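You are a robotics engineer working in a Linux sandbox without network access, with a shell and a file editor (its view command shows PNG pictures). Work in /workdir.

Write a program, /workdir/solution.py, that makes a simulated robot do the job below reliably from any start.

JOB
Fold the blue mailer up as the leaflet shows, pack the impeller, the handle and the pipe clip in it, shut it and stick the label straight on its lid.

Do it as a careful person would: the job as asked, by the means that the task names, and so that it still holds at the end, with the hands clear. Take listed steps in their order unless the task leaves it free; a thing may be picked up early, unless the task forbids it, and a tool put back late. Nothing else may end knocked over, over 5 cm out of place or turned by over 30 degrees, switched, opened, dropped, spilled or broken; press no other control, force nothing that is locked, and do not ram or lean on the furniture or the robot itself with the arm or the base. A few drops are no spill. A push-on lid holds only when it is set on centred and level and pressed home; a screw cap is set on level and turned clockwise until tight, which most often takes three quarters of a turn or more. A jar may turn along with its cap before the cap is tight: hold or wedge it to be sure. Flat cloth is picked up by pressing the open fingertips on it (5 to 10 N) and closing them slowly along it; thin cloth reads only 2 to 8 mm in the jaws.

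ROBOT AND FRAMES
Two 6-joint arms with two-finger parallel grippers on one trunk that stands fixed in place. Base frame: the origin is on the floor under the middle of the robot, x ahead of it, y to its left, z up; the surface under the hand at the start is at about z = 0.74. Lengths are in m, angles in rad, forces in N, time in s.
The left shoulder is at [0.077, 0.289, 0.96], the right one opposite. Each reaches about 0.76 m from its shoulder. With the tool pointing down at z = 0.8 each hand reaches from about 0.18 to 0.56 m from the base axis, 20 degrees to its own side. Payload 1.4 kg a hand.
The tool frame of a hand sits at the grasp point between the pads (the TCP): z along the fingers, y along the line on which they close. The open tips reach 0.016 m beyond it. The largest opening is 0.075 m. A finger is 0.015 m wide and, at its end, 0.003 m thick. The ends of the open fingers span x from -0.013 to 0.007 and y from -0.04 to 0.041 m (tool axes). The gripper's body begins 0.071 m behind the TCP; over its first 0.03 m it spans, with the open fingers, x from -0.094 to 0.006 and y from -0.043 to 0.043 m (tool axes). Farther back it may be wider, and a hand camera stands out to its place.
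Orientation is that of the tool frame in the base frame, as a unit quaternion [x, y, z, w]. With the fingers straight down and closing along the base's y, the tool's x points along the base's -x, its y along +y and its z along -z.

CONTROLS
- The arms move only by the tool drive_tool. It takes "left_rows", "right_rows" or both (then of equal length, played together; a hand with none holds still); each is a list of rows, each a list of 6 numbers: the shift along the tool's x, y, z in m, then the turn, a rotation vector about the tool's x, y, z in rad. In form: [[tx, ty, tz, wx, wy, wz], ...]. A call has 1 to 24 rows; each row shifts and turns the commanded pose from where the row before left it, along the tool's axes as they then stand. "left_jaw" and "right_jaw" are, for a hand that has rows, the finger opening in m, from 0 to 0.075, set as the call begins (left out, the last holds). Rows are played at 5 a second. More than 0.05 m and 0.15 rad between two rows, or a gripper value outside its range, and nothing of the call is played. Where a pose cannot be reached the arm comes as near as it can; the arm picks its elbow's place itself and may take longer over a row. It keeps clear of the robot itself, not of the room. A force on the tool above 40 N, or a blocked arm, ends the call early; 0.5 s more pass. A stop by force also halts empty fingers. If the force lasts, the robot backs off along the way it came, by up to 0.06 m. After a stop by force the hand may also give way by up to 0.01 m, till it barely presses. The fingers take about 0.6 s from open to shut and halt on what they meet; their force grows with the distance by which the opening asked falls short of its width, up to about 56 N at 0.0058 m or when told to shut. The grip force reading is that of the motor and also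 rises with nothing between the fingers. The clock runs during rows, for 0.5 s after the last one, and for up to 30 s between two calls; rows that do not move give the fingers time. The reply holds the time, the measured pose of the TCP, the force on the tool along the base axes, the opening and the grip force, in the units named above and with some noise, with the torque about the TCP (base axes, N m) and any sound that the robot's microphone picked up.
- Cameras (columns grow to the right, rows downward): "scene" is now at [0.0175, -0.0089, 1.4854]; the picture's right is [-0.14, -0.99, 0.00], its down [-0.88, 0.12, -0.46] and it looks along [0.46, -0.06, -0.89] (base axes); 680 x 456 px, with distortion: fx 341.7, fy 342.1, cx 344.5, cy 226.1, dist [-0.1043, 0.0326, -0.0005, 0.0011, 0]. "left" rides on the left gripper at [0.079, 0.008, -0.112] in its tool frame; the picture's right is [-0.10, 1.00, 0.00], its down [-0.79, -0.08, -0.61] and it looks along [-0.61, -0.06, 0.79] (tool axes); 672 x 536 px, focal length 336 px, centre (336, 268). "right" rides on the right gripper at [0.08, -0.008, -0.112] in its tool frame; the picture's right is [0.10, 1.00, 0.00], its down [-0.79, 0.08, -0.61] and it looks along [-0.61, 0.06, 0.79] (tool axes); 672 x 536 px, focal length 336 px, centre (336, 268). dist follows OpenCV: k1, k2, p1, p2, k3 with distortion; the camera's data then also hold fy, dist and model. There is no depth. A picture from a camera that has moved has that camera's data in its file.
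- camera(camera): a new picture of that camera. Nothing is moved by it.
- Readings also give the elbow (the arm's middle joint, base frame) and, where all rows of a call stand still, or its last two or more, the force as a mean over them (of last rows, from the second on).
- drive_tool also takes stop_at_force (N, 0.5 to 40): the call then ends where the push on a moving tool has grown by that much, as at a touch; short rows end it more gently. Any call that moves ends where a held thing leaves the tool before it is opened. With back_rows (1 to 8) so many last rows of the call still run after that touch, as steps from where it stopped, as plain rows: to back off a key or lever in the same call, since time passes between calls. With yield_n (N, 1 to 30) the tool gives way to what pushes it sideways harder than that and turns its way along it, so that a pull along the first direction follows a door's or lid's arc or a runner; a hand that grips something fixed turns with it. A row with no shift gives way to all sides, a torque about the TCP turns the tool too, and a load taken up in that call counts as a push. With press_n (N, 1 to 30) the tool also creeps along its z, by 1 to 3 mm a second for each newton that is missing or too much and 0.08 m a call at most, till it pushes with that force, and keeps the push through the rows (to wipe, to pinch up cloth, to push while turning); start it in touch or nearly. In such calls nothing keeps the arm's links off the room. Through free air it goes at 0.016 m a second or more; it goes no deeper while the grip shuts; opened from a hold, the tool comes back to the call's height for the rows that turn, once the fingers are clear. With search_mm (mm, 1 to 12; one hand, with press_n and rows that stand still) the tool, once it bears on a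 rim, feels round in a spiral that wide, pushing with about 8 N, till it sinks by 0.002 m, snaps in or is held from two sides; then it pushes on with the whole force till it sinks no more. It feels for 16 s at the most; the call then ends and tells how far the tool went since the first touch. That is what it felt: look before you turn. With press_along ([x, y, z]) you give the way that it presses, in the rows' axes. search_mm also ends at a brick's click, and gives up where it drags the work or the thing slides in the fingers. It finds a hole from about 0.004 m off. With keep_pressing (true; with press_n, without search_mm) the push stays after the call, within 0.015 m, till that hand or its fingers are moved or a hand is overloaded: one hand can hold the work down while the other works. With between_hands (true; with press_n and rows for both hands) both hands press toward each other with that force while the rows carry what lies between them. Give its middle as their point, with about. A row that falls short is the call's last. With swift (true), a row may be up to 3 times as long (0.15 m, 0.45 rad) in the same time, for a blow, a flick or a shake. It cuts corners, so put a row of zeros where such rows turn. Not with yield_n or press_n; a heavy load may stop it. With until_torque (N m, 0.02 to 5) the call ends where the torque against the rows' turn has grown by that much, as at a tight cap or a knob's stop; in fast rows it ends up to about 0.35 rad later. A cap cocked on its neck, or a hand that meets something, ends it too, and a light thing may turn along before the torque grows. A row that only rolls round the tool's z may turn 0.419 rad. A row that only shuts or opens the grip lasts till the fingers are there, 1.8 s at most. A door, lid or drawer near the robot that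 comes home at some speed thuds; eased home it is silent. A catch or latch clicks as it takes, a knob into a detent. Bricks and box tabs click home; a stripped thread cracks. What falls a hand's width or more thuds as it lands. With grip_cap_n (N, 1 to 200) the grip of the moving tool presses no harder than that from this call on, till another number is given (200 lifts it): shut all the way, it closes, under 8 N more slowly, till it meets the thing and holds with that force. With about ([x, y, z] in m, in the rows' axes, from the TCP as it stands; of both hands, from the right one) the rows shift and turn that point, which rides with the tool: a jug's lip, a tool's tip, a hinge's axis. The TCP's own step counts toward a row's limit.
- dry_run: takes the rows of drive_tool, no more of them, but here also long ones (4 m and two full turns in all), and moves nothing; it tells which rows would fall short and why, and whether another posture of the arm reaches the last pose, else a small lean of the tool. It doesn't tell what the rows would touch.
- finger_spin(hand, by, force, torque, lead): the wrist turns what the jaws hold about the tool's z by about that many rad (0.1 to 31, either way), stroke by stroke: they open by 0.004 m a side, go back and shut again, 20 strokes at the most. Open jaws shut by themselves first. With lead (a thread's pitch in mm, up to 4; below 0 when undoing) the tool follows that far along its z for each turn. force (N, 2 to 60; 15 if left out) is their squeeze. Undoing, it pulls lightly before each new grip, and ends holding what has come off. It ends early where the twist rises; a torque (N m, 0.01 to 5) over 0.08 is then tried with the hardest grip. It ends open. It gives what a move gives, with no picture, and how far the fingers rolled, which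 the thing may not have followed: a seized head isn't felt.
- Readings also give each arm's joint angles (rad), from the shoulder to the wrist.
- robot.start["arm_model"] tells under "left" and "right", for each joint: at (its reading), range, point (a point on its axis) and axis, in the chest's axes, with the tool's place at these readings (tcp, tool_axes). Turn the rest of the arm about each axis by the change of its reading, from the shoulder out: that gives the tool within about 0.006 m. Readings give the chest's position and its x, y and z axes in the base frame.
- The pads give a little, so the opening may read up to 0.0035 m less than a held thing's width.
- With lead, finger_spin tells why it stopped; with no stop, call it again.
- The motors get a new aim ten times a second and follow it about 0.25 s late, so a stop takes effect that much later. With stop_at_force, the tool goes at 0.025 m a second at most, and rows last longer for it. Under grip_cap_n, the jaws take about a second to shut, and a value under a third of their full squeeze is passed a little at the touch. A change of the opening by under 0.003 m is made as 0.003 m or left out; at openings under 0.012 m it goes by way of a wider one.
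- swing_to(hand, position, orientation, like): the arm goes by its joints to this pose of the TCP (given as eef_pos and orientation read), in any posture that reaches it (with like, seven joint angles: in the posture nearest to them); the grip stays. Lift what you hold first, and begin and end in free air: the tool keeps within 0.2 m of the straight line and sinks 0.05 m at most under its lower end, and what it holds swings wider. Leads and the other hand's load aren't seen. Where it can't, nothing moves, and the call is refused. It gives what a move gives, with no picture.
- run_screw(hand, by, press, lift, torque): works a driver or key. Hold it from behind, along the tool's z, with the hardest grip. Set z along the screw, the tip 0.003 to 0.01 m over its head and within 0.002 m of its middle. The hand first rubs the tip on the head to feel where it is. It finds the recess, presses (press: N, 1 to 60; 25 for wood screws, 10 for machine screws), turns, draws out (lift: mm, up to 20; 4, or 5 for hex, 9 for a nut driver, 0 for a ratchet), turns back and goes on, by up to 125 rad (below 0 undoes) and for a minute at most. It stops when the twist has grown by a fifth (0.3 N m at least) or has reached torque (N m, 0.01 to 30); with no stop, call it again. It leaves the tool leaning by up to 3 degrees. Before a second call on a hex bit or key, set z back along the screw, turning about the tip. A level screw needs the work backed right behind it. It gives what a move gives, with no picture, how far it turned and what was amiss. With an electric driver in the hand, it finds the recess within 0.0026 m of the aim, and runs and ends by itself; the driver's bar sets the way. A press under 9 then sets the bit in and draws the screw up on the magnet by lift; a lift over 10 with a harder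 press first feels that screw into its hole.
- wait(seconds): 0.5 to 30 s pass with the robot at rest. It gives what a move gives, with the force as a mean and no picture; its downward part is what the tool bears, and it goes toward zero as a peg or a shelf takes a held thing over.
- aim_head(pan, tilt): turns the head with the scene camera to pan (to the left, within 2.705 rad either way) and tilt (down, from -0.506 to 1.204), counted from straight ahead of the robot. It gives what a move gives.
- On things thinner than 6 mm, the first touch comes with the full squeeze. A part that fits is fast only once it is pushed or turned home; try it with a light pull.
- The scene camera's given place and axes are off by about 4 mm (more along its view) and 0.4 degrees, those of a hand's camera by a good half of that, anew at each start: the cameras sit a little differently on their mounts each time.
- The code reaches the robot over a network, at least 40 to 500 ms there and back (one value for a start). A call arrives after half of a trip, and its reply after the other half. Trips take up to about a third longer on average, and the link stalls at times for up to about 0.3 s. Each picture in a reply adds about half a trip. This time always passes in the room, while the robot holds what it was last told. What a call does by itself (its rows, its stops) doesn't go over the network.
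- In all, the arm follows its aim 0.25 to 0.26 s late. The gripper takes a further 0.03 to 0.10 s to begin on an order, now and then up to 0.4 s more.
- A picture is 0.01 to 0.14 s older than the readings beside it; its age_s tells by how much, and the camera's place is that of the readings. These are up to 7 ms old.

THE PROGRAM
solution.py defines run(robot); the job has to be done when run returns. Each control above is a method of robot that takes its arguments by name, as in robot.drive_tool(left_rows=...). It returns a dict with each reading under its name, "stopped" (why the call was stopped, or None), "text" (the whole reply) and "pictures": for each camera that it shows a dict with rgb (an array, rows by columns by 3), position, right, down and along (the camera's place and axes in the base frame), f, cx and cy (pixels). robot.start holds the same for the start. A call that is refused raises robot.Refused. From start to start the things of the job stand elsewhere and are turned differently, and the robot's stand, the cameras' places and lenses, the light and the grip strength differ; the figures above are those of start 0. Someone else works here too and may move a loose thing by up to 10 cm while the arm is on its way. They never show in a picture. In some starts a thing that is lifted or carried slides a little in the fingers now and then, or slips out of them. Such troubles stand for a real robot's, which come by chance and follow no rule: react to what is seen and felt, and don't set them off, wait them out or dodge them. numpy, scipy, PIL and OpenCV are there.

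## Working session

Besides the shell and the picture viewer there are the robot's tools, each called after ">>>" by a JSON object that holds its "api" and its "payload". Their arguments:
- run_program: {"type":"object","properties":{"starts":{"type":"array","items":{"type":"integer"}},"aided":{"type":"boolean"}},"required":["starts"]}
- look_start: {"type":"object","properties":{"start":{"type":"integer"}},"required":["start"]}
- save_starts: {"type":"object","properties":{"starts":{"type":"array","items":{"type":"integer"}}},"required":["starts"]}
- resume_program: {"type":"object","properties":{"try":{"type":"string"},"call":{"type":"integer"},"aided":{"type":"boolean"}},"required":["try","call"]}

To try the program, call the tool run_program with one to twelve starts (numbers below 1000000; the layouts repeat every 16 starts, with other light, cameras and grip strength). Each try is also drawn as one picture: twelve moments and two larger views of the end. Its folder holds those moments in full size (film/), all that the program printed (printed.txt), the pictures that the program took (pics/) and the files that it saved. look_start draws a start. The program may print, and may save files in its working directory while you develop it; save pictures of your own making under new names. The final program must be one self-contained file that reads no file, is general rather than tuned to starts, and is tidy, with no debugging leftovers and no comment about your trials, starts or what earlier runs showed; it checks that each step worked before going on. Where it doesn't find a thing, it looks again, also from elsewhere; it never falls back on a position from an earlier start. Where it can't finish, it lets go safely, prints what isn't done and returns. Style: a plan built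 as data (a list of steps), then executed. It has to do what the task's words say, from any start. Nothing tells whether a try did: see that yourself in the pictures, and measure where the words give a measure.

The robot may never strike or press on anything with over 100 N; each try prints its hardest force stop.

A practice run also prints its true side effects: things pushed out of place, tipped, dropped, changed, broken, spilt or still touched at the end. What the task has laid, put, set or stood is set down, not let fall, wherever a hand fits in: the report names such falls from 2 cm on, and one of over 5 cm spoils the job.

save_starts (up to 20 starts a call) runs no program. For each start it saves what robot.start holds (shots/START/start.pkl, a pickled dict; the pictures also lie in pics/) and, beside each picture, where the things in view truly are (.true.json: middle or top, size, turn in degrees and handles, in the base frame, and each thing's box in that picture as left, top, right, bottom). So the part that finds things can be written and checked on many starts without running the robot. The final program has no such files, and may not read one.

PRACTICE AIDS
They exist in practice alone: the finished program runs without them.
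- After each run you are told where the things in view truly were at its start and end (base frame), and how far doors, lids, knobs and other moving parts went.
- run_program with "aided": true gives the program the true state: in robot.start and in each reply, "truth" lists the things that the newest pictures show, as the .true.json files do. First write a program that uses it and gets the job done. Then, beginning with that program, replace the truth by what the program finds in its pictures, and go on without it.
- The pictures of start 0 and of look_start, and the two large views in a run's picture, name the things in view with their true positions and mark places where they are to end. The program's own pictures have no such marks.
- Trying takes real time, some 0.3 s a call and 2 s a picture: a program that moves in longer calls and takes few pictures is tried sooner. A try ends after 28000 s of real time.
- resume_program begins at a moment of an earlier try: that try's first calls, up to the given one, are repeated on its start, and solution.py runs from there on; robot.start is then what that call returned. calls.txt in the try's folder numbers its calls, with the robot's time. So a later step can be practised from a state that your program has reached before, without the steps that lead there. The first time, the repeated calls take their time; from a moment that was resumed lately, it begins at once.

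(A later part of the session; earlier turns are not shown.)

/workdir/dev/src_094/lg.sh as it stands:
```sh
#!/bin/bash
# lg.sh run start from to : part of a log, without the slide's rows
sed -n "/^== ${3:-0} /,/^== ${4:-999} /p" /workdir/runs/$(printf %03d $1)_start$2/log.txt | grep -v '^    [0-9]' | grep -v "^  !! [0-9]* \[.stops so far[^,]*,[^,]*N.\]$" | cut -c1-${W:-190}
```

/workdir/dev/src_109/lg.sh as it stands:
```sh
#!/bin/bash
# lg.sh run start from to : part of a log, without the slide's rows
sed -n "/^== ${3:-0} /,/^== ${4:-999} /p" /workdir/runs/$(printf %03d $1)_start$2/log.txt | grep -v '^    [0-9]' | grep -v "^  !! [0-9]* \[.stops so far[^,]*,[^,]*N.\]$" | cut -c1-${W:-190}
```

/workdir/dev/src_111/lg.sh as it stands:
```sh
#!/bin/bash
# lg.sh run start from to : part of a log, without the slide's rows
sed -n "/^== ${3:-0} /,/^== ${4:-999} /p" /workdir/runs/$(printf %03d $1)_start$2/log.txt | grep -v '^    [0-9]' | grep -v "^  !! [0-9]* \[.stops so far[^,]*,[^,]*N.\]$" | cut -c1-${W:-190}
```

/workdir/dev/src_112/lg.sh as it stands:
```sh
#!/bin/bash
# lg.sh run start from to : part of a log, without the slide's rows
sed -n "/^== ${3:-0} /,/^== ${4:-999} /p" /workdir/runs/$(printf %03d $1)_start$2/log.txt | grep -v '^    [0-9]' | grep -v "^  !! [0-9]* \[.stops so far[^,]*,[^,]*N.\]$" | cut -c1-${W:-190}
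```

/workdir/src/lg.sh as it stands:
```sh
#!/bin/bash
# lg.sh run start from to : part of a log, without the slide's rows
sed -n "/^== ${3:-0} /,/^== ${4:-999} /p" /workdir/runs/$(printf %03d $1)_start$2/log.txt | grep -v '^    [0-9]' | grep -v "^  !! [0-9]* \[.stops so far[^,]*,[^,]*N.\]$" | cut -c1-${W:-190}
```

```bash
cd /workdir/src; W=220 ./lg.sh 119 229 54 57 | head -50; echo; W=220 ./lg.sh 119 232 55 57 | head -24; echo; W=220 ./lg.sh 111 165 55 57 | head -24; cat /tmp/lp.py
```

```text
== 54 take_label @763 t=1452
back #766 box(388,20,26) e(-5,1,0) 
pinch 9.0 corner 1 rise 30 30 z [10.  0.  0.] x [ 0. 10. -0.] #767 
lookout True #767 
  label 1.00 [-1.4 -2.2  3.7] [-0.1 -0.6 -1.6] #769 
  strayed right [-12.5 -43.8  12.1   4.4 -16.6  -2. ] [-0.9  0.9 -2.6] #771 
  trimmed [ 0.6 -0.2  0.6] #775 
  label 0.99 [-2.3 -0.5 -0.3] [0.1 0.2 0.2] #776 
at [14.8 40.   9.9] meant [14.7 42.   9. ] #781 
shut [14.9 39.7 10.3] L[-104. -386.   83.] yaw6 t0 z[0.814, 0.831] f[0.494, -0.352, 0.777] #782 r:[-143.2 -351.8   88.7] F[-1  0  0] j0.0/50 
peel [ 1.6 -2.1  9.4] L[-103. -387.   91.] yaw6 t12 z[0.814, 0.848] f[0.494, -0.352, 0.777] #783 r:[-142.7 -355.9  102.4] F[-2  3  2] j0.0/50 
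peel [ 2.2 -1.6 12. ] L[-101. -390.  101.] yaw7 t23 z[0.815, 0.867] f[0.494, -0.352, 0.777] #784 r:[-141.5 -361.7  123. ] F[ 1  0 -4] j0.0/50 
peel [ 0.4 -0.2  5.1] L[-109. -397.  109.] yaw4 t37 z[0.815, 0.882] f[0.494, -0.352, 0.777] #785 r:[-142.  -366.5  139.5] F[ 0 -4 -1] j0.0/50 
peel [-0.6 -0.2  1. ] L[-116. -404.  139.] yaw0 t43 z[0.844, 0.914] f[0.494, -0.352, 0.777] #786 r:[-142.8 -369.4  168.4] F[ 0 -4  0] j0.0/51 
  label 0.17 [-3.6  9.4 -3.4] [-0.2  0.1  0.5] #787 
== 55 lay_label @787 t=1485
  check 27 10 56 96 0.97 #791 box(373,42,30) e(-3,3,6) 
  look790 left 45/83 jump 2 agree 0.98
  check 25 12 55 97 0.98 #793 box(373,42,30) e(-0,1,8) 
  look792 right 199/210 jump 32 agree 0.97
  watch (np.float64(0.33830926619684204), np.float64(0.2633736907622779)) (np.float64(0.031699486238747014), np.float32(0.9735139), np.int64(199), 210) #793 box(373,42,30) e(10,-21,-4) 
  check 34 2 98 162 0.96 #797 box(373,42,30) e(-13,5,-2) 
  look796 left 23/58 jump 1 agree 0.99
EXC 55 @797 the mailer has been moved ['lay_label', 'watch', 'look']
Trouble in laying the label on the lid: the mailer has been moved.
stock front89/? back91/? lid92/? tuck86/? lo89/89.6 lt89/89.7 li89/? lfe89/? lbe89/? lw96/94.0 ro90/? rt90/? ri89/? rfe89/? rbe89/? rw94/? #809 box(373,42,30) e(-4,0,0) 
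stroke left 9 [ 0.   0.  69.5] [ 2.6  0.  -9.7] to [395.  20.] 30 #809 
  end [ 5.9 -2.9 -0.3] #820 
shoved #824 box(410,14,30) e(-5,2,1) 
== 54 take_label @824 t=1552
== 55 lay_label @824 t=1552
  check 3 2 69 66 0.97 #829 box(409,14,31) e(-6,4,2) 
  look828 right 148/270 jump 26 agree 0.98
  watch (np.float64(25.26534514908433), np.float64(0.31848509422838844)) (np.float64(0.02560889932459024), np.float32(0.978302), np.int64(148), 270) #829 box(409,14,31) e(2,-23,-0) 
EXC 55 @829 the mailer has been moved ['lay_label', 'watch']
Trouble in laying the label on the lid: the mailer has been moved.
stock front89/? back91/? lid91/? tuck86/? lo89/89.6 lt89/89.7 li89/89.7 lfe89/? lbe89/? lw96/94.0 ro90/? rt90/? ri89/? rfe89/? rbe89/? rw94/? #840 box(409,14,31) e(-4,2,0) 
== 54 take_label @840 t=1589
== 55 lay_label @840 t=1589
  check 3 2 73 70 0.97 #845 
  look844 right 145/249 jump 25 agree 0.98
  watch (np.float64(25.20302634080016), np.float64(0.10941311092657607)) (np.float64(0.025219935919601186), np.float32(0.98342496), np.int64(145), 249) #845 box(409,14,31) e(2,-23,-0) 
EXC 55 @845 the mailer has been moved ['lay_label', 'watch']
Trouble in laying the label on the lid: the mailer has been moved.
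stock front89/? back91/? lid91/? tuck87/? lo89/89.6 lt89/89.7 li89/89.7 lfe89/89.5 lbe89/? lw96/94.0 ro90/? rt90/? ri89/? rfe89/? rbe89/? rw94/? #856 box(409,14,31) e(-4,2,0) 
== 54 take_label @856 t=1626
== 55 lay_label @856 t=1626
  check 3 2 73 70 0.97 #861 
  look860 right 173/205 jump 22 agree 0.96
  watch (np.float64(22.312703277924527), np.float64(3.5257563994048056)) (np.float64(0.02247484173566481), np.float32(0.9625645), np.int64(173), 205) #861 box(409,14,31) e(3,-19,-3) 

== 55 lay_label @807 t=1631
  check 28 10 102 159 0.94 #811 box(365,50,33) e(-0,-4,3) 
  look810 left 31/71 jump 1 agree 0.97
  check 30 7 101 157 0.94 #813 
  look812 right 167/177 jump 27 agree 0.98
  watch (np.float64(0.07971942489793586), np.float64(0.2919428450538971)) (np.float64(0.02705527972665118), np.float32(0.9814954), np.int64(167), 177) #813 box(365,50,33) e(12,-30,-6) 
  check 31 5 156 245 0.87 #817 box(365,50,33) e(-4,-3,-1) 
  look816 left 19/47 jump 3 agree 0.99
EXC 55 @817 the mailer has been moved ['lay_label', 'watch', 'look']
Trouble in laying the label on the lid: the mailer has been moved.
stock front89/? back89/? lid90/? tuck85/? lo89/89.6 lt89/92.4 li89/? lfe89/? lbe90/? lw91/90.4 ro90/? rt90/? ri90/? rfe89/? rbe89/? rw91/? #829 box(365,50,33) e(-0,-8,-1) 
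stroke left 9 [ 0.   0.  69.5] [ 2.6  0.  -9.7] to [395.   20.1] 32 #829 
  end [ 6.8 -5.3 -0.2] #840 
shoved #844 box(406,20,33) e(-2,-7,-1) 
== 54 take_label @844 t=1704
== 55 lay_label @844 t=1704
  check 3 1 125 107 0.91 #849 box(406,20,33) e(-2,-4,-0) 
  look848 right 182/215 jump 19 agree 0.94
  watch (np.float64(18.210750378280093), np.float64(4.568427937939257)) (np.float64(0.019462118602543634), np.float32(0.9428631), np.int64(182), 215) #849 box(406,20,33) e(-1,-26,-5) 
EXC 55 @849 the mailer has been moved ['lay_label', 'watch']
Trouble in laying the label on the lid: the mailer has been moved.
stock front89/? back90/? lid95/? tuck83/? lo89/89.6 lt89/92.4 li89/? lfe89/? lbe89/? lw91/? ro90/? rt90/? ri90/? rfe89/? rbe89/? rw91/? #861 box(406,20,33) e(-1,-7,-1) 
== 54 take_label @861 t=1744
== 55 lay_label @861 t=1744

== 55 lay_label @766 t=1694
  check 13 10 96 123 0.96 #771 box(378,25,28) e(0,3,8) 
  look770 right 171/187 jump 17 agree 0.97
  watch (np.float64(0.14514216122104703), np.float64(0.3896561640749011)) (np.float64(0.017215000960661166), np.float32(0.9741626), np.int64(171), 187) #771 box(378,25,28) e(2,-11,-2) 
  check 23 1 158 190 0.94 #776 box(377,25,29) e(-12,7,-3) 
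  look775 right 51/111 jump 1 agree 0.97
  watch (np.float64(0.13980415838409366), np.float64(0.06395979873191054)) (np.float64(0.000826316684770688), np.float32(0.97243756), np.int64(51), 111) #776 box(377,25,29) e(3,-10,-2) 
  miss 1.00 [ 7.4 -2.9  4.7] 0.6 [-0.3 28.4  0.6] L[ 14. -31.  94.] yaw-2 t29 z[0.811, 0.857] f[0.494, -0.352, 0.777] #778 
  miss 0.98 [ 0.8 -0.7  4. ] 0.1 [-0.7 27.4 -0.1] L[  8. -27.  93.] yaw-3 t28 z[0.811, 0.855] f[0.494, -0.352, 0.777] #782 
low #784 
hold #790 l:[27.4  5.4 72.2] F[ 0  1 18] j0.0/41 
out L[ -1. -29.  73.] yaw-1 t8 z[0.809, 0.816] f[0.494, -0.352, 0.777] #792 r:[-70.9  30.  115.7] F[ 2  0 -3] j12.0/0 l:[27.5  5.3 72.1] F[ 0  0 18] j0.0/41 
== 56 press_label @799 t=1758
  check 13 2 -9 82 0.80 #800 box(377,25,29) e(-4,1,-0) 
  miss 0.99 [-3.3 -9.8  3.3] -0.8 [-1.1 -2.2 -0.7] L[ -1. -29.  69.] yaw-1 t2 z[0.807, 0.811] f[0.494, -0.352, 0.777] #802 box(377,25,29) e(-2,-3,-2) 
dab #809 l:[29.6 -9.  86.4] F[ 1  0 -2] j38.4/0 box(377,25,29) e(-2,-2,-1) 
dab #813 l:[ 31.2 -26.7  84.7] F[ 1  0 -2] j38.4/0 
dab #817 l:[ 28.6 -47.7  84.5] F[ 0  0 -2] j38.4/0 
dab #821 l:[ 1.  -7.1 86.1] F[ 0  0 -3] j38.4/0 
dab #825 l:[  0.1 -28.2  86.5] F[ 0  1 -2] j38.4/0 lid=88 tuck=92
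dab #829 l:[  0.7 -45.1  83.6] F[ 1  0 -3] j38.4/0 lid=91 tuck=89
dab #833 l:[-31.9  -6.7  85.3] F[ 1  1 -3] j38.4/0 
dab #837 l:[-30.1 -26.9  85.8] F[ 0 -1 -2] j38.4/0 
dab #841 l:[-32.  -46.9  84.6] F[ 0  0 -2] j38.4/0 
import sys,pickle,os; os.chdir('/tmp'); sys.path.insert(0,"/tmp"); import devsol as S, numpy as np, cv2
run,st=sys.argv[1].split(':'); ims=[]
for n in sys.argv[2:]:
    c,pic,state,fresh=pickle.load(open(f'/workdir/runs/{int(run):03d}_start{st}/look{int(n):03d}.pkl','rb'))
    im=np.ascontiguousarray(np.asarray(pic['rgb'])[...,::-1]); im=cv2.copyMakeBorder(im,0,536-im.shape[0],0,680-im.shape[1],0); ims.append(im)
while len(ims)%2: ims.append(ims[0]*0)
cv2.imwrite('/tmp/m.png',np.vstack([np.hstack(ims[k:k+2]) for k in range(0,len(ims),2)]))
```

```bash
cd /workdir/src; cat f_fold.py
```

```text
# ---------------------------------------------------------------- folding

ELASTIC, KEPT = 13, 0.63
YIELD = {"front": 0.14, "back": 0.14, "lid": 0.13, "tuck": 0.12}


def settles(top):
    """The angle that a crease keeps after it was held at top degrees."""
    return max(0, KEPT * (top - ELASTIC))


def raised(target, mm):
    return pose(UP * mm * MM) @ target


def beside(rig, hand, target, x, y, z):
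    """The target shifted along the mailer's axes, by mm, with y counted toward the hand's own side."""
    return pose(rig.along(x, SIGN[hand] * y, z) * MM) @ target


def park(rig, hand):
    """Take a hand up, and out of the head camera's way."""
    here = rig.arms[hand].goal
    if here[2, 3] < 0.9:
        rig.move(hand, raised(here, (0.9 - here[2, 3]) / MM))
    rig.travel(hand, pose((0.3, SIGN[hand] * 0.42, 1.05), aim(hand, -20, 25)))


def is_down(rig, hand):
    return rig.where(hand)[2] < 100


def hold(rig, hand, x, y, attitude, force=24, z=3, over=None):
    """Press the card to the table. A hand that is over it already needs no new look."""
    def place(up):
        return rig.spot(hand, x, y, z + up, *attitude)

    if over is None:
        rig.move(hand, [place(125 - z), place(42)], jaw=0)
        rig.look(hand)
    else:
        rig.move(hand, place(over))
    rig.move(hand, place(7), settle=2)
    rig.move(hand, place(0), step=3, force=-4 * UP)
    rig.move(hand, place(0), force=-force * UP)
    rig.mailer.shaken(1.5, 0.5)
    rig.show("hold", hand)


def let_go(rig, hand, rise=100):
    here = rig.arms[hand].goal
    rig.move(hand, here, force=-4 * UP)
    rig.move(hand, raised(here, 12), step=4)
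    rig.move(hand, raised(here, rise))
    rig.mailer.shaken(2, 0.7)


class Arc:
    """The way of a fingertip round a crease: x, y on the flat blank, off mm outside the card.

    The hand's attitude, and the fingertip's drift (mm) along x, may depend on the crease's angle."""

    def __init__(self, rig, hand, name, x, y, off, attitude, drift=np.zeros_like):
        self.rig, self.hand, self.name, self.attitude, self.drift = rig, hand, name, attitude, drift
        self.local = np.array([x, y, -off]) * MM
        panel = PANELS[name]
        self.out = np.cross(UP, panel.axis)
        self.radius = (self.local - panel.point) @ self.out
        self.bias = np.zeros(3)

    def place(self, degrees, beyond=0):
        local = self.local + (self.out * beyond + (self.drift(degrees), 0, 0)) * MM
        point = carry(self.rig.mailer.posed(self.name, degrees), local)
        axes = aim(self.hand, *self.attitude(degrees)) if callable(self.attitude) else self.attitude
        return pose(point + self.bias, self.rig.mailer.frame[:3, :3] @ axes)

    def push(self, degrees, inward=0):
        axes = self.rig.mailer.posed(self.name, degrees)[:3, :3]
        torque = YIELD.get(self.name, 0.045) * np.clip(degrees / ELASTIC, 0, 1)
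        return axes @ (UP * torque / self.radius - self.out * inward)

    def polar(self):
        """How far the fingertip is beyond its place (mm), and the crease's angle that it stands for."""
        tip = carry(inverse(self.rig.mailer.posed(self.name, 0)), self.rig.arms[self.hand].tip[:3, 3] - self.bias)
        tip -= PANELS[self.name].point
        angle = (np.arctan2(tip[2], tip @ self.out) - np.arctan2(self.local[2], self.radius)) / DEG
        return (np.hypot(tip[2], tip @ self.out) - np.hypot(self.local[2], self.radius)) / MM, (angle + 90) % 360 - 90

    def follow(self, start, top, inward=0, stride=22):
        """Push the panel round to top degrees, making up for the arm's give on the way."""
        shift, aimed, now = np.zeros(3), start, start
        for _ in range(int((top - start) / stride) + 7):
            angles = np.linspace(aimed, min(top, now + np.clip(0.6 * (top - now), 5, stride)), 5)[1:]
            aimed = angles[-1]
            self.rig.move(self.hand, [pose(shift) @ self.place(a) for a in angles], step=6,
                          force=[self.push(a, inward) for a in angles])
            miss = (self.place(aimed) - self.rig.arms[self.hand].tip)[:3, 3]
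            if inward:
                radial = self.rig.mailer.posed(self.name, aimed)[:3, :3] @ self.out
                miss -= radial * (miss @ radial)
            shift = np.clip(shift + 0.7 * miss, -0.025, 0.025)
            beyond, now = self.polar()
            self.rig.mailer.expect(self.name, now, 8)
            if VERBOSE: self.rig.picture("scene"); self.rig.picture(self.hand); self.rig.show(f"   arc {aimed:.0f} now {now:.0f} b{beyond:.0f}", self.hand)
            if now > top - 1.5 or beyond < -12:
                break
        self.rig.show(f"  arc {aimed:.0f} now {now:.0f} b{beyond:.0f} shift{shift*1e3}", self.hand)
        return now

    def back_to(self, start, end):
        angles = np.linspace(start, end, 2 + int(abs(start - end) / 8))[1:]
        self.rig.mailer.expect(self.name, max(end, settles(start)), 8)
        self.rig.move(self.hand, [self.place(a) for a in angles], step=10)


VERBOSE = 0


def prise_wing(rig, hand, press=7):
    """Lift a lid wing by pressing on its edge, so that it stays a little off the table."""
    wing = hand + " wing"
    if rig.mailer.angle("back") > 12:
        return
    hold(rig, OTHER[hand], 140, 10, (60, 30, 0))
    arc = Arc(rig, hand, wing, 192, SIGN[hand] * 135.7, 0, aim(hand, 0, 18))
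    for top in (21, 25, 30, 35):
        rig.move(hand, [raised(arc.place(0, 10), 70), raised(arc.place(0, 10), 20)], jaw=0, settle=1)
        rig.look(hand)
        rig.move(hand, raised(arc.place(0, 7), 5), settle=2)
        rig.move(hand, raised(arc.place(0, 7), -1), step=2, force=-2 * UP)
        ramp = np.linspace(0.15, 1, 7)
        rig.move(hand, [raised(arc.place(0, 7 - 9 * k), -1) for k in ramp],
                 force=[arc.push(0, press * k) - 2 * UP for k in ramp])
        arc.bias = (rig.arms[hand].tip - arc.place(0))[:3, 3] + UP * 1.5 * MM
        rig.show("edge", hand)
        reached = arc.follow(0, top, press, 12)
        arc.bias = np.zeros(3)
        rig.wait(2)
        rig.move(hand, [arc.place(reached - 3, 16), scoop(rig, hand, 186, 152, 28, 66)], step=7, jaw=0)
        rig.mailer.shaken(2, 1)
        kept = rig.measure(wing, 8, -2, 30, hand, "scene")
        if kept is not None and kept > 4.8:
            return let_go(rig, OTHER[hand], 40)
    raise Trouble("the lid's wing doesn't come off the table")


def scoop(rig, hand, x, y, z, side):
    """The pose that has the tip of the open hand's lower pad at this place."""
    return rig.spot(hand, x, y, z, 0, 18, side) @ pose((0, -SIGN[hand] * 37.5 * MM, 0))


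def lift_back(rig, hand):
    """Slide the lower finger under the wing and the lid, and lift them till the back wall keeps an angle."""
    s = SIGN[hand]
    if rig.mailer.angle("back") > 12:
        return
    hold(rig, OTHER[hand], 22, 22, (90, 12, -34), over=20)
    rig.move(hand, scoop(rig, hand, 186, 152, 22, 66), jaw=75, settle=1)
    rig.look(hand)
    rig.move(hand, scoop(rig, hand, 186, 146, 7, 66), settle=2)
    rig.move(hand, [scoop(rig, hand, 186, y, z, 66) for y, z in ((144, 2), (120, 2))], step=4, force=-1.5 * UP)
    rig.call("camera", camera=hand); rig.show("in", hand)
    rig.move(hand, [scoop(rig, hand, 186, y, z, 67) for y, z in ((105, 6), (85, 8), (64, 9))], step=5,
             force=[rig.along(0, -s * f, 0.5) for f in (0.5, 1, 1.5)])
    rig.call("camera", camera=hand); rig.show("root", hand)
    angles = np.array([10, 20, 32, 44, 54])
    arc = [scoop(rig, hand, 56.5 + 130 * cos(a), 64, 130 * sin(a), min(84, 67 + a)) for a in angles]
    rig.move(hand, arc, step=6, force=[rig.along(-sin(a), -s * 0.5, cos(a)) * min(1.3, a / 12) for a in angles])
    rig.call("camera", camera=hand); rig.show("up", hand)
    rig.wait(3)
    rig.move(hand, [arc[2], scoop(rig, hand, 182, 70, 28, 76), scoop(rig, hand, 182, 165, 28, 72)], step=10)
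    rig.mailer.shaken(3, 1.5)
    rig.mailer.expect("lid", 2, 3)
    rig.mailer.expect(hand + " wing", 8, 4)
    kept = rig.measure("back", 21, 0, 45, "scene", hand)
    if kept is None or kept < 12:
        raise Trouble("the back wall doesn't come off the table")


def lean_of_lid(rig):
    """The angle at which the tuck flap stands from the back crease."""
    return rig.mailer.angle("back") + rig.mailer.angle("lid") * 2 / 3


def behind_lid(rig, hand, lean):
    """Put the fingertips behind the tuck flap, from the side. Returns their way round the back crease."""
    def attitude(a):
        return np.interp(a, [90, 140], [0, 12]), np.interp(a, [90, 140], [lean, 8]), np.interp(a, [90, 140], [72, 52])

    arc = Arc(rig, hand, "back", 258, SIGN[hand] * 58, 15, attitude)
    start = lean_of_lid(rig) - 2
    rig.move(hand, [beside(rig, hand, arc.place(start), -20, 110, 30), beside(rig, hand, arc.place(start), 0, 36, 16)],
             jaw=0, settle=1)
    rig.look(hand)
    start = min(start, lean_of_lid(rig) - 2)
    rig.move(hand, arc.place(start), step=10, settle=1)
    return arc, start


def leave_lid(rig, hand, arc, reached):
    """Let the back wall spring back, and see where it stays."""
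    arc.back_to(reached, 72)
    rig.move(hand, [beside(rig, hand, arc.place(72), 0, 75, 30), rig.spot(hand, 30, 230, 190, 0, 10, 40)])
    rig.mailer.expect("lid", 1, 3)
    kept = rig.measure("back", 86, 60, 102, "scene", hand)
    rig.back_keeps = max(rig.back_keeps, kept or 0)
    return kept


def press_back(rig, hand, arc, start, top):
    """Lay the back wall over the base and press near its crease. Returns the angle that it keeps."""
    arc.follow(start, 142, stride=25)
    way = [Arc(rig, hand, "back", x, SIGN[hand] * y, off, aim(hand, *posture)) for x, y, off, posture in
           ((225, 52, 10, (25, 8, 40)), (185, 46, 6, (45, 10, 25)), (150, 42, 4, (65, 12, 10)), (112, 40, 3, (75, 12, 0)))]
    root = way[-1]
    rig.move(hand, [part.place(a) for part, a in zip(way, (139, 134, 129, 123))], step=10,
             force=[part.push(135, 0.5) for part in way])
    rig.call("camera", camera=hand); rig.show(f"root {root.polar()[0]:.0f} {root.polar()[1]:.0f}", hand)
    for angle in (113, 106, 100):
        if root.polar()[0] > 16:
            rig.move(hand, [root.place(angle, 15), root.place(angle)], step=10)
            rig.show(f"inward {angle} {root.polar()[0]:.0f}", hand)
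    rig.move(hand, [root.place(a) for a in (127, 137)], step=5, force=root.push(135))
    press = 3
    for _ in range(7):
        rig.move(hand, root.place(top), step=3, force=press * root.push(top) * root.radius / YIELD["back"], rest=8)
        rig.show(f"press {press:.1f} polar {root.polar()[1]:.1f}", hand)
        short = top - root.polar()[1]
        press = np.clip(press + (0.3 * (short + 1) if short > 1 else -1.2), 0, 13)
    rig.move(hand, [part.place(125) for part in (*way[::-1], arc)], step=12)
    for side in HANDS:
        rig.mailer.expect(side + " back ear", -10, 9)
    return leave_lid(rig, hand, arc, 125)


def raise_back(rig, hand):
    """Push the back wall up by the tuck flap, and press its crease till it stays upright."""
    other, top = OTHER[hand], 145.5
    if is_down(rig, other):
        arc, start = behind_lid(rig, hand, 15)
        arc.back_to(arc.follow(start, 92, stride=25), 40)
        let_go(rig, other, 50)
        hold(rig, other, 20, 148, (0, 4, 25), force=18)
        start = 40
    else:
        hold(rig, other, 20, 148, (0, 4, 25), force=18)
        arc, start = behind_lid(rig, hand, 15)
    kept = press_back(rig, hand, arc, start, top)
    for least in (84.5, 84, 82):
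        if kept is not None and kept < least:
            top = min(164, top + 87.5 - kept)
            kept = press_back(rig, hand, *behind_lid(rig, hand, 15), top)
    let_go(rig, other, 110)
    if kept is None or kept < 78:
        raise Trouble("the back wall doesn't stay upright")


def flatten_wing(rig, hand):
    """Pinch the wing and the lid together, so that the wing clears the side wall later on."""
    def place(out):
        grip = pose(np.array([190, SIGN[hand] * (68 + out), out / 12]) * MM, about("y", 90) @ aim(hand, 90, 55))
        return rig.mailer.poses["lid"] @ grip

    rig.move(hand, [raised(place(110), 30), place(85)], jaw=50, settle=1)
    rig.look(hand)
    rig.move(hand, place(0), step=12, settle=1)
    rig.move(hand, place(0), jaw=0, rest=8)
    rig.call("camera", camera=hand); rig.show("pinched", hand)
    rig.move(hand, place(0), jaw=40, rest=3)
    rig.move(hand, [place(85), raised(place(120), 30)], step=15)
    rig.mailer.shaken(2, 1)
    rig.mailer.expect("back", rig.mailer.angle("back"), 4)
    rig.measure(hand + " wing", 4, -8, 20, hand, "scene")


def right_back(rig, hand):
    """Undo the lean that the back wall has taken, but no more, or the lid's wing is in the side wall's way."""
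    for least, top in ((84, 92), (84, 97), (78, 103)):
        if lean_of_lid(rig) >= least:
            return
        arc, start = behind_lid(rig, hand, np.interp(lean_of_lid(rig), [25, 60], [45, 25]))
        leave_lid(rig, hand, arc, arc.follow(start, top - 4 * (rig.back_keeps > 88.5)))


def grip_place(hand, y, radius, lean):
    """The fingertips' pose on the flat front wall, for a grip from its free edge."""
    return pose(np.array([-56.5 - radius, SIGN[hand] * y, 0]) * MM, about("y", -90) @ aim(hand, 90, lean))


def swing_front(rig, hand, grip, start, end, press=3):
    """Turn the gripped front wall about its crease, the table bearing the base."""
    angles = np.linspace(start, end, 2 + int(abs(end - start) / 8))[1:]
    rig.move(hand, [rig.mailer.posed("front", a) @ grip for a in angles], force=-press * UP, step=10)
    rig.mailer.expect("front", end, 3)


def raise_front(rig, hand):
    """Rock the blank back by its lid, take the front wall out of the air and fold it on the table."""
    other, back = OTHER[hand], rig.mailer.angle("back")
    if rig.mailer.angle("front") > 40:
        return
    lid = Arc(rig, other, "back", 222, SIGN[other] * 10, -5, lambda a: (35, 45, -20))
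    grip = grip_place(hand, 45, 36, 32)
    fork = beside(rig, hand, rig.mailer.posed("front", 58) @ grip, -12, 0, 15)
    rig.move(other, [raised(lid.place(back + 24), 10), lid.place(back + 7)], settle=1)
    rig.move(hand, [beside(rig, hand, fork, -32, out, up) for out, up in ((20, 50), (0, 12))], jaw=56, settle=1)
    rig.look(hand)
    rig.move(other, [lid.place(back - a, -a / 4) for a in (0, 10, 20, 30, 40)], step=7)
    rig.call("camera", camera=hand); rig.show("tipped", other)
    rig.move(hand, fork, step=8, settle=1)
    rig.call("camera", camera=hand); rig.show("fork", hand)
    rig.move(hand, fork, jaw=18)
    rig.move(other, [lid.place(back - a) for a in (30, 15, 0, -12)], step=12)
    rig.move(hand, fork, jaw=0, rest=4)
    rig.call("camera", camera=hand); rig.show("shut", hand)
    rig.move(other, rig.spot(other, 40, 210, 200, 0, 10, 30))
    rig.move(hand, rig.mailer.posed("front", 58) @ grip, force=-3 * UP, step=5)
    rig.call("camera", camera=hand); rig.show("down", hand)
    swing_front(rig, hand, grip, 58, 102)
    rig.wait(5)
    rig.call("camera", camera="scene"); rig.show("over", hand)
    swing_front(rig, hand, grip, 102, 60, 1)
    rig.move(hand, rig.arms[hand].goal, jaw=30, rest=3)
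    rig.mailer.shaken(10, 4)
    rig.mailer.expect("back", back - 16, 6)
    kept = rig.measure("front", 55, -5, 80, "scene", hand)
    if kept is None or kept < 40:
        raise Trouble("the front wall doesn't stay up")


def hold_front(rig, hand, y=25, lean=35):
    """Take the front wall by its faces and hold it upright on the table."""
    grip, start = grip_place(hand, y, 38, lean), max(58, rig.mailer.angle("front"))

    def place(back):
        return rig.mailer.posed("front", start) @ grip @ pose((0, 0, -back * MM))

    rig.move(hand, place(55), jaw=40, settle=1)
    rig.look(hand)
    rig.move(hand, place(0), step=10, settle=1)
    rig.move(hand, place(0), jaw=0, rest=4)
    if rig.arms[hand].jaw < MM:
        raise Trouble("the fingers have missed the front wall")
    swing_front(rig, hand, grip, start, max(85, start), 4)
    bear_down(rig, hand, 10)
    rig.mailer.shaken(4, 2)
    for camera in (hand, "scene"):
        rig.look(camera)
        if rig.mailer.doubt("front") > 3.5:
            rig.mailer.expect("front", max(85, start), 3)
    rig.mailer.ride(hand)
    rig.show("held", hand)


def right_front(rig, hand):
    """Bring the held front wall quite upright, so that its ear lies low."""
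    now = rig.mailer.angle("front")
    upright = np.clip(now + 4, 80, max(now, 89)) if rig.mailer.doubt("front") < 1 else now + 4
    change = rig.mailer.posed("front", upright) @ inverse(rig.mailer.poses["front"])
    rig.mailer.ride(None)
    rig.move(hand, change @ rig.arms[hand].goal, force=-8 * UP)
    rig.mailer.ride(hand)
    rig.mailer.expect("front", 88, 2)
    rig.mailer.shaken(2, 1)
    rig.show("front righted", hand)


def survey(rig, hand):
    """Take the hand's camera over its side of the box."""
    rig.move(hand, [rig.spot(hand, x, y, 135, 90, 12, -10) for x, y in ((-35, 165), (-8, 100))])


def fold_ear(rig, hand, wall):
    """Swing an ear into the box and on, until it rests along the side."""
    def attitude(b):
        if wall == "front":
            return np.interp(b, [0, 30], [75, 90]), 50, np.interp(b, [0, 30, 125, 150], [-12, 0, 0, 8])
        return np.interp(b, [30, 100], [0, -25]), np.interp(b, [30, 100], [7, 0]), np.interp(b, [30, 100], [54, 62])

    def drift(b):
        return np.interp(b, [-15, 45, 95, 150], [-8, 8, 12, 2]) if wall == "back" else 0

    arc = Arc(rig, hand, f"{hand} {wall} ear", -92 if wall == "front" else 76, SIGN[hand] * 122, 6, attitude, drift)
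    top, kept = 148, rig.mailer.angle(arc.name)
    if arc.name in rig.mailer.settled:
        return
    rig.mailer.expect(arc.name, kept, 7 if wall == "back" else 4)
    for attempt in range(4):
        if attempt and wall == "back":
            right_back(rig, hand)
        start = min(40, kept - 24)
        rig.move(hand, [beside(rig, hand, arc.place(start), 0, 48, up) for up in (80, 15)], jaw=0, settle=1)
        rig.look(hand)
        start = min(start, rig.mailer.angle(arc.name) - 22)
        rig.show(f"  ear at {rig.mailer.angle(arc.name):.0f} was {kept:.0f} true {rig.fresh.get(arc.name)}")
        rig.move(hand, arc.place(start), step=10, settle=1)
        reached = arc.follow(start, top)
        rig.wait(6)
        arc.back_to(reached, 60)
        rig.move(hand, [raised(arc.place(55, 30), 10), raised(arc.place(55, 55), 60)])
        survey(rig, hand)
        rig.mailer.shaken(2, 1)
        if wall == "back" and "back" not in rig.mailer.settled:
            rig.mailer.expect(arc.name, 70, 30)
            rig.measure("back", 72, 15, 100, hand, "scene")
        kept = rig.measure(arc.name, settles(reached), -42, 110, hand, "scene")
        if kept is None:
            kept = settles(reached) if rig.mailer.angle("back") > 62 else 50
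        if kept > 80:
            return rig.mailer.settle(arc.name, kept, 3)
        top = np.clip(reached + 8, top, 160)
    raise Trouble(f"the {arc.name} springs back to {kept:.0f} degrees")


def bear_down(rig, hand, force):
    rig.move(hand, rig.arms[hand].goal, force=-force * UP)


def astride(rig, hand, y, z, jaw, side):
    """The pose that has the outer of the two fingertips at y, z beside the box."""
    place = rig.spot(hand, np.interp(z, [20, 55], [23, -4]), y, z, 0, np.interp(z, [20, 55], [46, 36]), side)
    return place @ pose((0, -SIGN[hand] * jaw / 2 * MM, 0))


WIPE = ((57, 48, 26, 4), (56, 38, 14, 4), (50, 34, 2, 4), (40, 32, 0, 3.5), (28, 30, 0, 3), (20, 30, 0, 2.5), (19, 30, 0, 2))


def wipe_wall(rig, hand):
    """With the outer finger backing the outer wall, wipe the inner wall down and against it."""
    shift, arm = np.zeros(3), rig.arms[hand]
    for name, degrees, within in (("outer", 50, 6), ("top", 45, 15), ("inner", 35, 25)):
        rig.mailer.expect(f"{hand} {name}", degrees, within)
    for z, jaw, side, inward in WIPE:
        target = astride(rig, hand, 91, z, jaw, side)
        for again in (True, z > 45, False):
            rig.move(hand, pose(shift) @ target, step=4, swing=4, force=rig.along(0, -SIGN[hand] * inward, -inward), jaw=jaw)
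            miss = (target - arm.tip)[:3, 3]
            shift = np.clip(shift + 0.6 * (miss - rig.along(0, 1, 0) * (miss @ rig.along(0, 1, 0))), -0.02, 0.02)
            rig.call("camera", camera=hand); rig.show(f"wipe {z} {jaw} {shift*1e3}", hand)
            if z == WIPE[0][0] or miss[2] > -6.5 * MM:
                break
            if not again:
                leave_wall(rig, hand)
                raise Trouble(f"the {hand} inner wall doesn't go down")


def leave_wall(rig, hand):
    rig.move(hand, astride(rig, hand, 104, 36, 50, 5), jaw=50, step=6)
    rig.move(hand, [astride(rig, hand, y, z, 75, side) for y, z, side in ((115, 56, 25), (145, 56, 50), (185, 90, 55))],
             jaw=75, step=12)
    rig.call("camera", camera=hand); rig.show(f"left", hand)


def on_wall(rig, hand, total, lean, side, jaw=0):
    """The pose that has the inner finger on the inner wall, at total degrees from flat."""
    s, curl = SIGN[hand], max(0, total - 90) / 2
    point = carry(rig.mailer.posed(hand + " inner", curl, curl, min(90, total)), np.array([-4, s * 203, -3]) * MM)
    axes = rig.mailer.frame[:3, :3] @ aim(hand, 0, lean, side)
    return pose(point + axes[:, 1] * s * (jaw / 2 + 2) * MM, axes)


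def lift_wall(rig, hand, edge, roll):
    """Roll the held box about a line, edge mm to the holder's side, reach under its flat side wall and bend that up."""
    s, other, outer = SIGN[hand], OTHER[hand], hand + " outer"

    def rolled(degrees):
        return frame @ pivot(np.array([0, -s * edge * MM, 0]), (s * degrees * DEG, 0, 0)) @ inverse(frame) @ held

    for attempt in range(4):
        if rig.mailer.angle(outer) > 17:
            return
        if attempt == 3:
            raise Trouble(f"the {outer} wall doesn't come off the table")
        rig.move(hand, rig.spot(hand, -32, 250, 25, 0, 15, 54), jaw=0, settle=1)
        rig.look(hand)
        bear_down(rig, other, 3)
        held, frame, grip = rig.arms[other].goal, rig.mailer.frame, rig.arms[other].q
        rig.mailer.ride(None)
        rig.move(other, [raised(rolled(roll * k / 3), 3 * k * attempt) for k in (1, 2, 3)], force=-UP, swing=3)
        rig.call("camera", camera=hand); rig.call("camera", camera="scene"); rig.show(f"rolled {turn_of(rig.arms[other].tip@inverse(held))@frame[:3,:3]/DEG} {rig.hts()}", hand, other)
        rig.move(hand, [rig.spot(hand, -32, 208, 25, 0, 15, 54), rig.spot(hand, -8, 185, 45, 0, 15, 64)], step=12)
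        rig.call("camera", camera=hand); rig.show("under", hand)
        rig.move(other, [rolled(roll * k / 3) for k in (2, 1, 0)], force=-4 * UP, swing=3)
        rig.mailer.holder, rig.mailer.held_at = other, grip
        for force in (15, 8):
            bear_down(rig, other, force)
        rig.mailer.shaken(3, 1)
        way = [on_wall(rig, hand, total, lean, side) for total, lean, side in ((35, 15, 64), (50, 20, 64), (68, 30, 60))]
        rig.move(hand, way, step=9, force=rig.along(0, -s * 0.7, 0.5), rest=10)
        rig.call("camera", camera=hand); rig.show("lifted", hand, other)
        rig.move(hand, [way[1], way[0], rig.spot(hand, -8, 250, 55, 0, 15, 64), rig.spot(hand, 0, 245, 160, 0, 10, 40)])
        if "back" not in rig.mailer.settled:
            rig.mailer.expect("back", rig.mailer.angle("back") - 3, 4)
        rig.measure(outer, 30, -5, 60, hand, "scene")
        rig.look("scene")


def curl_wall(rig, hand):
    """Raise a side's outer wall and roll its inner wall over the ears."""
    s = SIGN[hand]
    if rig.mailer.angle(hand + " top") + rig.mailer.angle(hand + " inner") > 45:
        rig.move(hand, [astride(rig, hand, 185, z, 60, 52) for z in (110, 50)], jaw=60, settle=1)
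        rig.look(hand)
        return rig.move(hand, [astride(rig, hand, y, z, 60, side) for y, z, side in ((140, 46, 48), (115, 54, 42), (92, 57, 36))],
                        step=6, force=rig.along(0, -s * 1.5, -0.5))
    rig.move(hand, rig.spot(hand, -8, 245, 34, 0, 15, 58), jaw=0, settle=1)
    rig.look(hand)
    rig.move(hand, [rig.spot(hand, -8, 205, 34, 0, 15, 58), rig.spot(hand, -4, 185, 45, 0, 15, 64)], step=12)
    rig.move(hand, [on_wall(rig, hand, *stage) for stage in ((35, 15, 64), (50, 20, 64), (70, 30, 60), (88, 36, 55))],
             step=9, force=rig.along(0, -s * 0.7, 0.5))
    rig.call("camera", camera=hand); rig.show("up", hand)
    rig.move(hand, on_wall(rig, hand, 92, 36, 52, 60), step=10)
    rig.move(hand, on_wall(rig, hand, 100, 36, 52, 60), jaw=60, step=4, rest=3)
    rig.move(hand, [on_wall(rig, hand, total, 36, side, 60) for total, side in ((130, 45), (158, 36))],
             step=6, force=rig.along(0, -s * 1.5, -1))


def seat_wall(rig, hand, down, clicks):
    """Pinch the inner wall to the outer one, and ease the pinch while the palm presses the ridge, up to so many clicks."""
    arm = rig.arms[hand]
    for up in (3, 4, 4):
        rig.move(hand, raised(arm.tip, up), jaw=0, grip_cap_n=32, force=rig.along(0, -SIGN[hand], 1), rest=9)
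        rig.call("camera", camera=hand); rig.show(f"close", hand)
        if arm.jaw < 12 * MM:
            break
    if arm.jaw < 4.5 * MM:
        leave_wall(rig, hand)
        for name in ("top", "inner"):
            rig.mailer.expect(f"{hand} {name}", 3, 10)
        rig.measure(hand + " outer", 3, -5, 95, hand, "scene")
        raise Trouble(f"the {hand} wall isn't between the fingers")
    seat = raised(arm.tip, -6)
    with suppress(Trouble):
        rig.move(hand, [seat] * 3, force=[-down * k * UP for k in (0.3, 0.7, 1)], contact=PALM, rest=4)
        rig.show(f"press {down}", hand)
        for jaw in (13, 0, 13, 0, 13):
            rig.move(hand, seat, force=-down * UP, contact=PALM, jaw=jaw, grip_cap_n=200 if jaw else 32, rest=6)
            rig.call("camera", camera=hand); rig.show(f"eased {jaw}", hand)
            if jaw and rig.clicks >= clicks:
                break
    with suppress(Trouble):
        rig.move(hand, raised(seat, 6), jaw=20, grip_cap_n=200)


def lock_wall(rig, hand):
    """Seat a side wall till both of its tabs click. One that clicks late still sits high, and is seated once more."""
    clicks = rig.clicks + 2
    for attempt, down in enumerate((20, 22, 23, 24)):
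        seat_wall(rig, hand, down, clicks)
        if rig.clicks >= clicks:
            if attempt:
                seat_wall(rig, hand, down, clicks)
            for name in ("front", "back", *(f"{hand} {name}" for name in ("outer", "top", "inner", "front ear", "back ear"))):
                rig.mailer.settle(name, 89.5, 1)
            return
    leave_wall(rig, hand)
    rig.mailer.expect(f"{hand} inner", 65, 10)
    raise Trouble(f"the tabs of the {hand} wall didn't click")


def hold_wall(rig, hand):
    """Hold the box by a locked side wall, which the fingers may be astride already, and tip it onto its floor."""
    if rig.mailer.holder == hand:
        return
    if not is_down(rig, hand):
        return grip_wall(rig, hand)
    rig.mailer.ride(None)
    rig.move(hand, pose(raised(rig.arms[hand].tip, 5)[:3, 3], astride(rig, hand, 85, 20, 0, -2)[:3, :3]), jaw=7, rest=5)
    bear_down(rig, hand, 6)
    rig.mailer.ride(hand)
    rig.show("wall held", hand)


def let_wall_go(rig, hand):
    if not is_down(rig, hand):
        return
    if rig.mailer.holder == hand:
        rig.mailer.ride(None)
    here = rig.arms[hand].tip
    rig.move(hand, here, jaw=32, rest=3)
    rig.move(hand, raised(here, 22), step=6)
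    rig.move(hand, [beside(rig, hand, here, -25, 0, 66), beside(rig, hand, here, -50, 110, 120)], step=15)
    rig.mailer.shaken(4, 2)


def let_front_go(rig, hand):
    here = rig.arms[hand].goal
    if not is_down(rig, hand):
        return
    if rig.mailer.holder == hand:
        rig.mailer.ride(None)
    rig.move(hand, here, jaw=30, rest=3)
    rig.move(hand, [here @ pose((0, 0, -0.06)), rig.spot(hand, -20, 170, 150, 80, 15, -10)])
    rig.mailer.shaken(4, 2)
    rig.mailer.expect("front", *((87, 3) if "front" in rig.mailer.settled else (55, 6)))
    rig.look(hand)
    rig.look("scene")


def carry_box(rig, hand, x, y, yaw=0):
    """Slide the held box to a place on the table."""
    rig.home, goal = (x, y, yaw), pose((x, y, TABLE), about("z", yaw))
    for _ in range(2):
        change = goal @ inverse(rig.mailer.frame)
        rig.move(hand, raised(change @ rig.arms[hand].goal, 2), step=10, swing=4, loaded=True)
        rig.move(hand, raised(rig.arms[hand].goal, -2), force=-8 * UP, loaded=True)
        rig.mailer.shaken(3, 1.5)
        rig.look("scene")
        rig.show("carried", hand)
        if rig.is_home(12, 4):
            return
    if not rig.is_home(25, 8):
        raise Trouble("the box doesn't go along with the hand")
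```

```bash
cat /tmp/curl.py; cd /workdir/src; for r in 108 109 110 111 113 116; do python3 /tmp/curl.py $r 2>&1; done | sort -u | cut -c1-150
```

```text
import re,glob,sys
for d in sorted(glob.glob('/workdir/runs/*_start*')):
    if int(d.split('/')[-1][:3])<int(sys.argv[1]): continue
    try: L=open(d+'/log.txt').read()
    except: continue
    m=re.search(r'== \d+ curl_wall left',L); w=re.search(r'== \d+ wipe_wall left',L); k=re.search(r'== \d+ lock_wall left.*?\n(.*?)\n== ',L,re.S)
    if not(m and w and k): continue
    def last(n,e):
        r=re.findall(rf' {n}=(-?\d+)',L[:e]); return r[-1] if r else '?'
    est=re.findall(r'measure back likely \d+ -> ([\d.]+)\S* true (\S+)',L[:m.start()])[-1]
    rb=re.search(r'== 18 right_back.*?\n(.*?)== 19',L,re.S); arcs=re.findall(r'arc (\d+) now (\d+)',rb.group(1)) if rb else ''
    print(d[-12:],'est',*est,'arcs',[a for a,_ in arcs],'| pre back',last('back',m.start()),'lid',last('lid',m.start()),'lw',last('lw',m.start()),'lbe',last('lbe',m.start()),'front',last('front',m.start()),'| up back',last('back',w.start()),'lw',last('lw',w.start()),'| wiped back',last('back',k.start()),'front',last('front',k.start()),'lt',last('lt',k.start()),'li',last('li',k.start()),'| seats',len(re.findall(r'^press',k.group(1),re.M)),len(re.findall(r'^eased 13',k.group(1),re.M)))
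110_start143 est 91.9 92.3 arcs ['103'] | pre back 92 lid 2 lw 6 lbe 86 front 87 | up back 72 lw 56 | wiped back 76 front 87 lt 44 li 112 | seats 4 10
110_start147 est 88.8 88.7 arcs ['103'] | pre back 89 lid 2 lw 6 lbe 82 front 86 | up back 84 lw 6 | wiped back 86 front 86 lt 98 li 62 | seats 1 1
110_start148 est 85.5 85.8 arcs ['103'] | pre back 86 lid 2 lw 6 lbe 89 front 88 | up back 86 lw 6 | wiped back 86 front 88 lt 99 li 61 | seats 1 1
110_start150 est 89.1 90.0 arcs ['103'] | pre back 90 lid 1 lw 6 lbe 82 front 88 | up back 86 lw 6 | wiped back 86 front 88 lt 98 li 61 | seats 1 1
111_start161 est 86.6 87.2 arcs ['92'] | pre back 87 lid -0 lw 6 lbe 83 front 88 | up back 84 lw 6 | wiped back 86 front 88 lt 99 li 60 | seats 1 1
111_start162 est 88.3 88.7 arcs ['92'] | pre back 89 lid 2 lw 6 lbe 81 front 88 | up back 84 lw 6 | wiped back 86 front 88 lt 98 li 61 | seats 1 2
111_start163 est 85.8 85.8 arcs ['92'] | pre back 86 lid 2 lw 7 lbe 84 front 86 | up back 86 lw 7 | wiped back 86 front 87 lt 98 li 62 | seats 1 1
111_start164 est 83.7 84.3 arcs ['92'] | pre back 84 lid 3 lw 7 lbe 83 front 88 | up back 83 lw 7 | wiped back 84 front 88 lt 94 li 65 | seats 1 1
111_start165 est 85.1 85.9 arcs ['92'] | pre back 86 lid -0 lw 6 lbe 89 front 86 | up back 86 lw 6 | wiped back 86 front 86 lt 98 li 60 | seats 1 1
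111_start166 est 85.4 85.8 arcs ['92'] | pre back 86 lid 3 lw 6 lbe 83 front 88 | up back 84 lw 6 | wiped back 86 front 88 lt 96 li 64 | seats 1 1
111_start167 est 83.4 84.4 arcs ['92'] | pre back 84 lid -1 lw 7 lbe 85 front 88 | up back 84 lw 7 | wiped back 84 front 88 lt 94 li 66 | seats 1 1
111_start168 est 88.0 88.5 arcs ['92'] | pre back 89 lid 1 lw 6 lbe 82 front 88 | up back 85 lw 6 | wiped back 85 front 88 lt 99 li 60 | seats 1 2
111_start169 est 87.2 87.7 arcs ['92'] | pre back 88 lid 2 lw 6 lbe 83 front 87 | up back 85 lw 6 | wiped back 85 front 87 lt 99 li 62 | seats 1 1
111_start170 est 85.4 85.7 arcs ['92'] | pre back 86 lid -0 lw 6 lbe 86 front 82 | up back 86 lw 6 | wiped back 86 front 82 lt 67 li 95 | seats 4 10
111_start173 est 87.3 88.0 arcs ['92'] | pre back 90 lid 1 lw 10 lbe 82 front 88 | up back 85 lw 10 | wiped back 85 front 88 lt 98 li 61 | seats 1 1
111_start175 est 85.7 86.0 arcs ['92'] | pre back 86 lid 1 lw 5 lbe 79 front 87 | up back 81 lw 5 | wiped back 83 front 87 lt 85 li 76 | seats 1 1
113_start213 est 85.0 85.7 arcs ['92'] | pre back 86 lid -0 lw 6 lbe 88 front 88 | up back 86 lw 6 | wiped back 86 front 88 lt 99 li 61 | seats 1 1
113_start214 est 84.0 84.4 arcs ['92'] | pre back 84 lid 3 lw 6 lbe 84 front 89 | up back 84 lw 6 | wiped back 84 front 89 lt 98 li 62 | seats 1 1
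113_start215 est 86.3 86.8 arcs ['92'] | pre back 87 lid -0 lw 6 lbe 85 front 87 | up back 87 lw 6 | wiped back 87 front 87 lt 98 li 61 | seats 1 1
113_start216 est 87.9 88.7 arcs ['92'] | pre back 88 lid 2 lw 6 lbe 84 front 88 | up back 86 lw 6 | wiped back 86 front 88 lt 99 li 60 | seats 1 1
113_start219 est 83.1 83.7 arcs ['92'] | pre back 84 lid 0 lw 6 lbe 83 front 88 | up back 84 lw 6 | wiped back 84 front 88 lt 92 li 69 | seats 1 1
113_start220 est 87.9 88.5 arcs ['92'] | pre back 88 lid -0 lw 6 lbe 85 front 87 | up back 88 lw 6 | wiped back 88 front 87 lt 99 li 61 | seats 1 2
113_start222 est 90.4 90.6 arcs ['91'] | pre back 91 lid 2 lw 6 lbe 85 front 89 | up back 78 lw 6 | wiped back 80 front 89 lt 66 li 94 | seats 3 4
113_start223 est 84.8 85.4 arcs ['92'] | pre back 85 lid 2 lw 9 lbe 80 front 88 | up back 81 lw 9 | wiped back 83 front 88 lt 85 li 77 | seats 1 2
113_start224 est 87.4 87.9 arcs ['92'] | pre back 87 lid 1 lw 7 lbe 82 front 88 | up back 84 lw 7 | wiped back 86 front 88 lt 88 li 73 | seats 1 1
113_start227 est 84.8 85.0 arcs ['92'] | pre back 85 lid -0 lw 7 lbe 84 front 86 | up back 85 lw 7 | wiped back 85 front 87 lt 98 li 61 | seats 1 1
113_start239 est 85.9 86.3 arcs ['92'] | pre back 86 lid 1 lw 8 lbe 78 front 88 | up back 80 lw 8 | wiped back 82 front 88 lt 85 li 76 | seats 1 1
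113_start243 est 83.5 84.0 arcs ['92'] | pre back 84 lid 1 lw 8 lbe 85 front 86 | up back 84 lw 8 | wiped back 86 front 88 lt 96 li 62 | seats 1 1
117_start222 est 87.7 88.4 arcs ['88'] | pre back 88 lid ? lw ? lbe ? front 89 | up back 88 lw ? | wiped back 88 front 89 lt 100 li 60 | seats 1 1
119_start225 est 86.4 86.9 arcs ['92'] | pre back 87 lid -0 lw 6 lbe 89 front 88 | up back 87 lw 6 | wiped back 87 front 88 lt 100 li 61 | seats 1 1
119_start226 est 86.4 86.8 arcs ['88'] | pre back 87 lid -0 lw 6 lbe 83 front 88 | up back 85 lw 6 | wiped back 85 front 88 lt 98 li 60 | seats 1 1
119_start228 est 87.3 87.4 arcs ['92'] | pre back 87 lid 2 lw 6 lbe 84 front 88 | up back 85 lw 6 | wiped back 85 front 88 lt 98 li 61 | seats 1 1
119_start229 est 87.1 85.6 arcs ['92'] | pre back 86 lid 2 lw 6 lbe 83 front 88 | up back 83 lw 6 | wiped back 85 front 88 lt 96 li 65 | seats 1 1
119_start230 est 85.7 86.7 arcs ['92'] | pre back 87 lid -0 lw 5 lbe 85 front 87 | up back 87 lw 5 | wiped back 87 front 87 lt 99 li 61 | seats 1 1
119_start231 est 85.7 87.0 arcs ['88'] | pre back 87 lid -0 lw 6 lbe 85 front 88 | up back 87 lw 6 | wiped back 87 front 88 lt 98 li 61 | seats 1 3
119_start232 est 86.6 87.0 arcs ['92'] | pre back 87 lid 2 lw 7 lbe 85 front 88 | up back 87 lw 7 | wiped back 87 front 88 lt 100 li 60 | seats 1 1
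119_start233 est 84.6 84.8 arcs ['92'] | pre back 85 lid 1 lw 7 lbe 78 front 88 | up back 80 lw 7 | wiped back 81 front 88 lt 72 li 90 | seats 1 2
119_start234 est 86.8 87.0 arcs ['92'] | pre back 87 lid 2 lw 6 lbe 84 front 87 | up back 85 lw 6 | wiped back 85 front 87 lt 99 li 60 | seats 1 1
119_start237 est 84.0 84.5 arcs ['92'] | pre back 84 lid -0 lw 7 lbe 84 front 88 | up back 84 lw 7 | wiped back 84 front 88 lt 98 li 62 | seats 1 1
119_start238 est 85.9 86.7 arcs ['92'] | pre back 87 lid 0 lw 7 lbe 93 front 87 | up back 87 lw 7 | wiped back 87 front 88 lt 99 li 61 | seats 1 1
119_start255 est 84.8 85.2 arcs ['92'] | pre back 85 lid 2 lw 6 lbe 81 front 87 | up back 82 lw 6 | wiped back 84 front 87 lt 90 li 72 | seats 1 1
```

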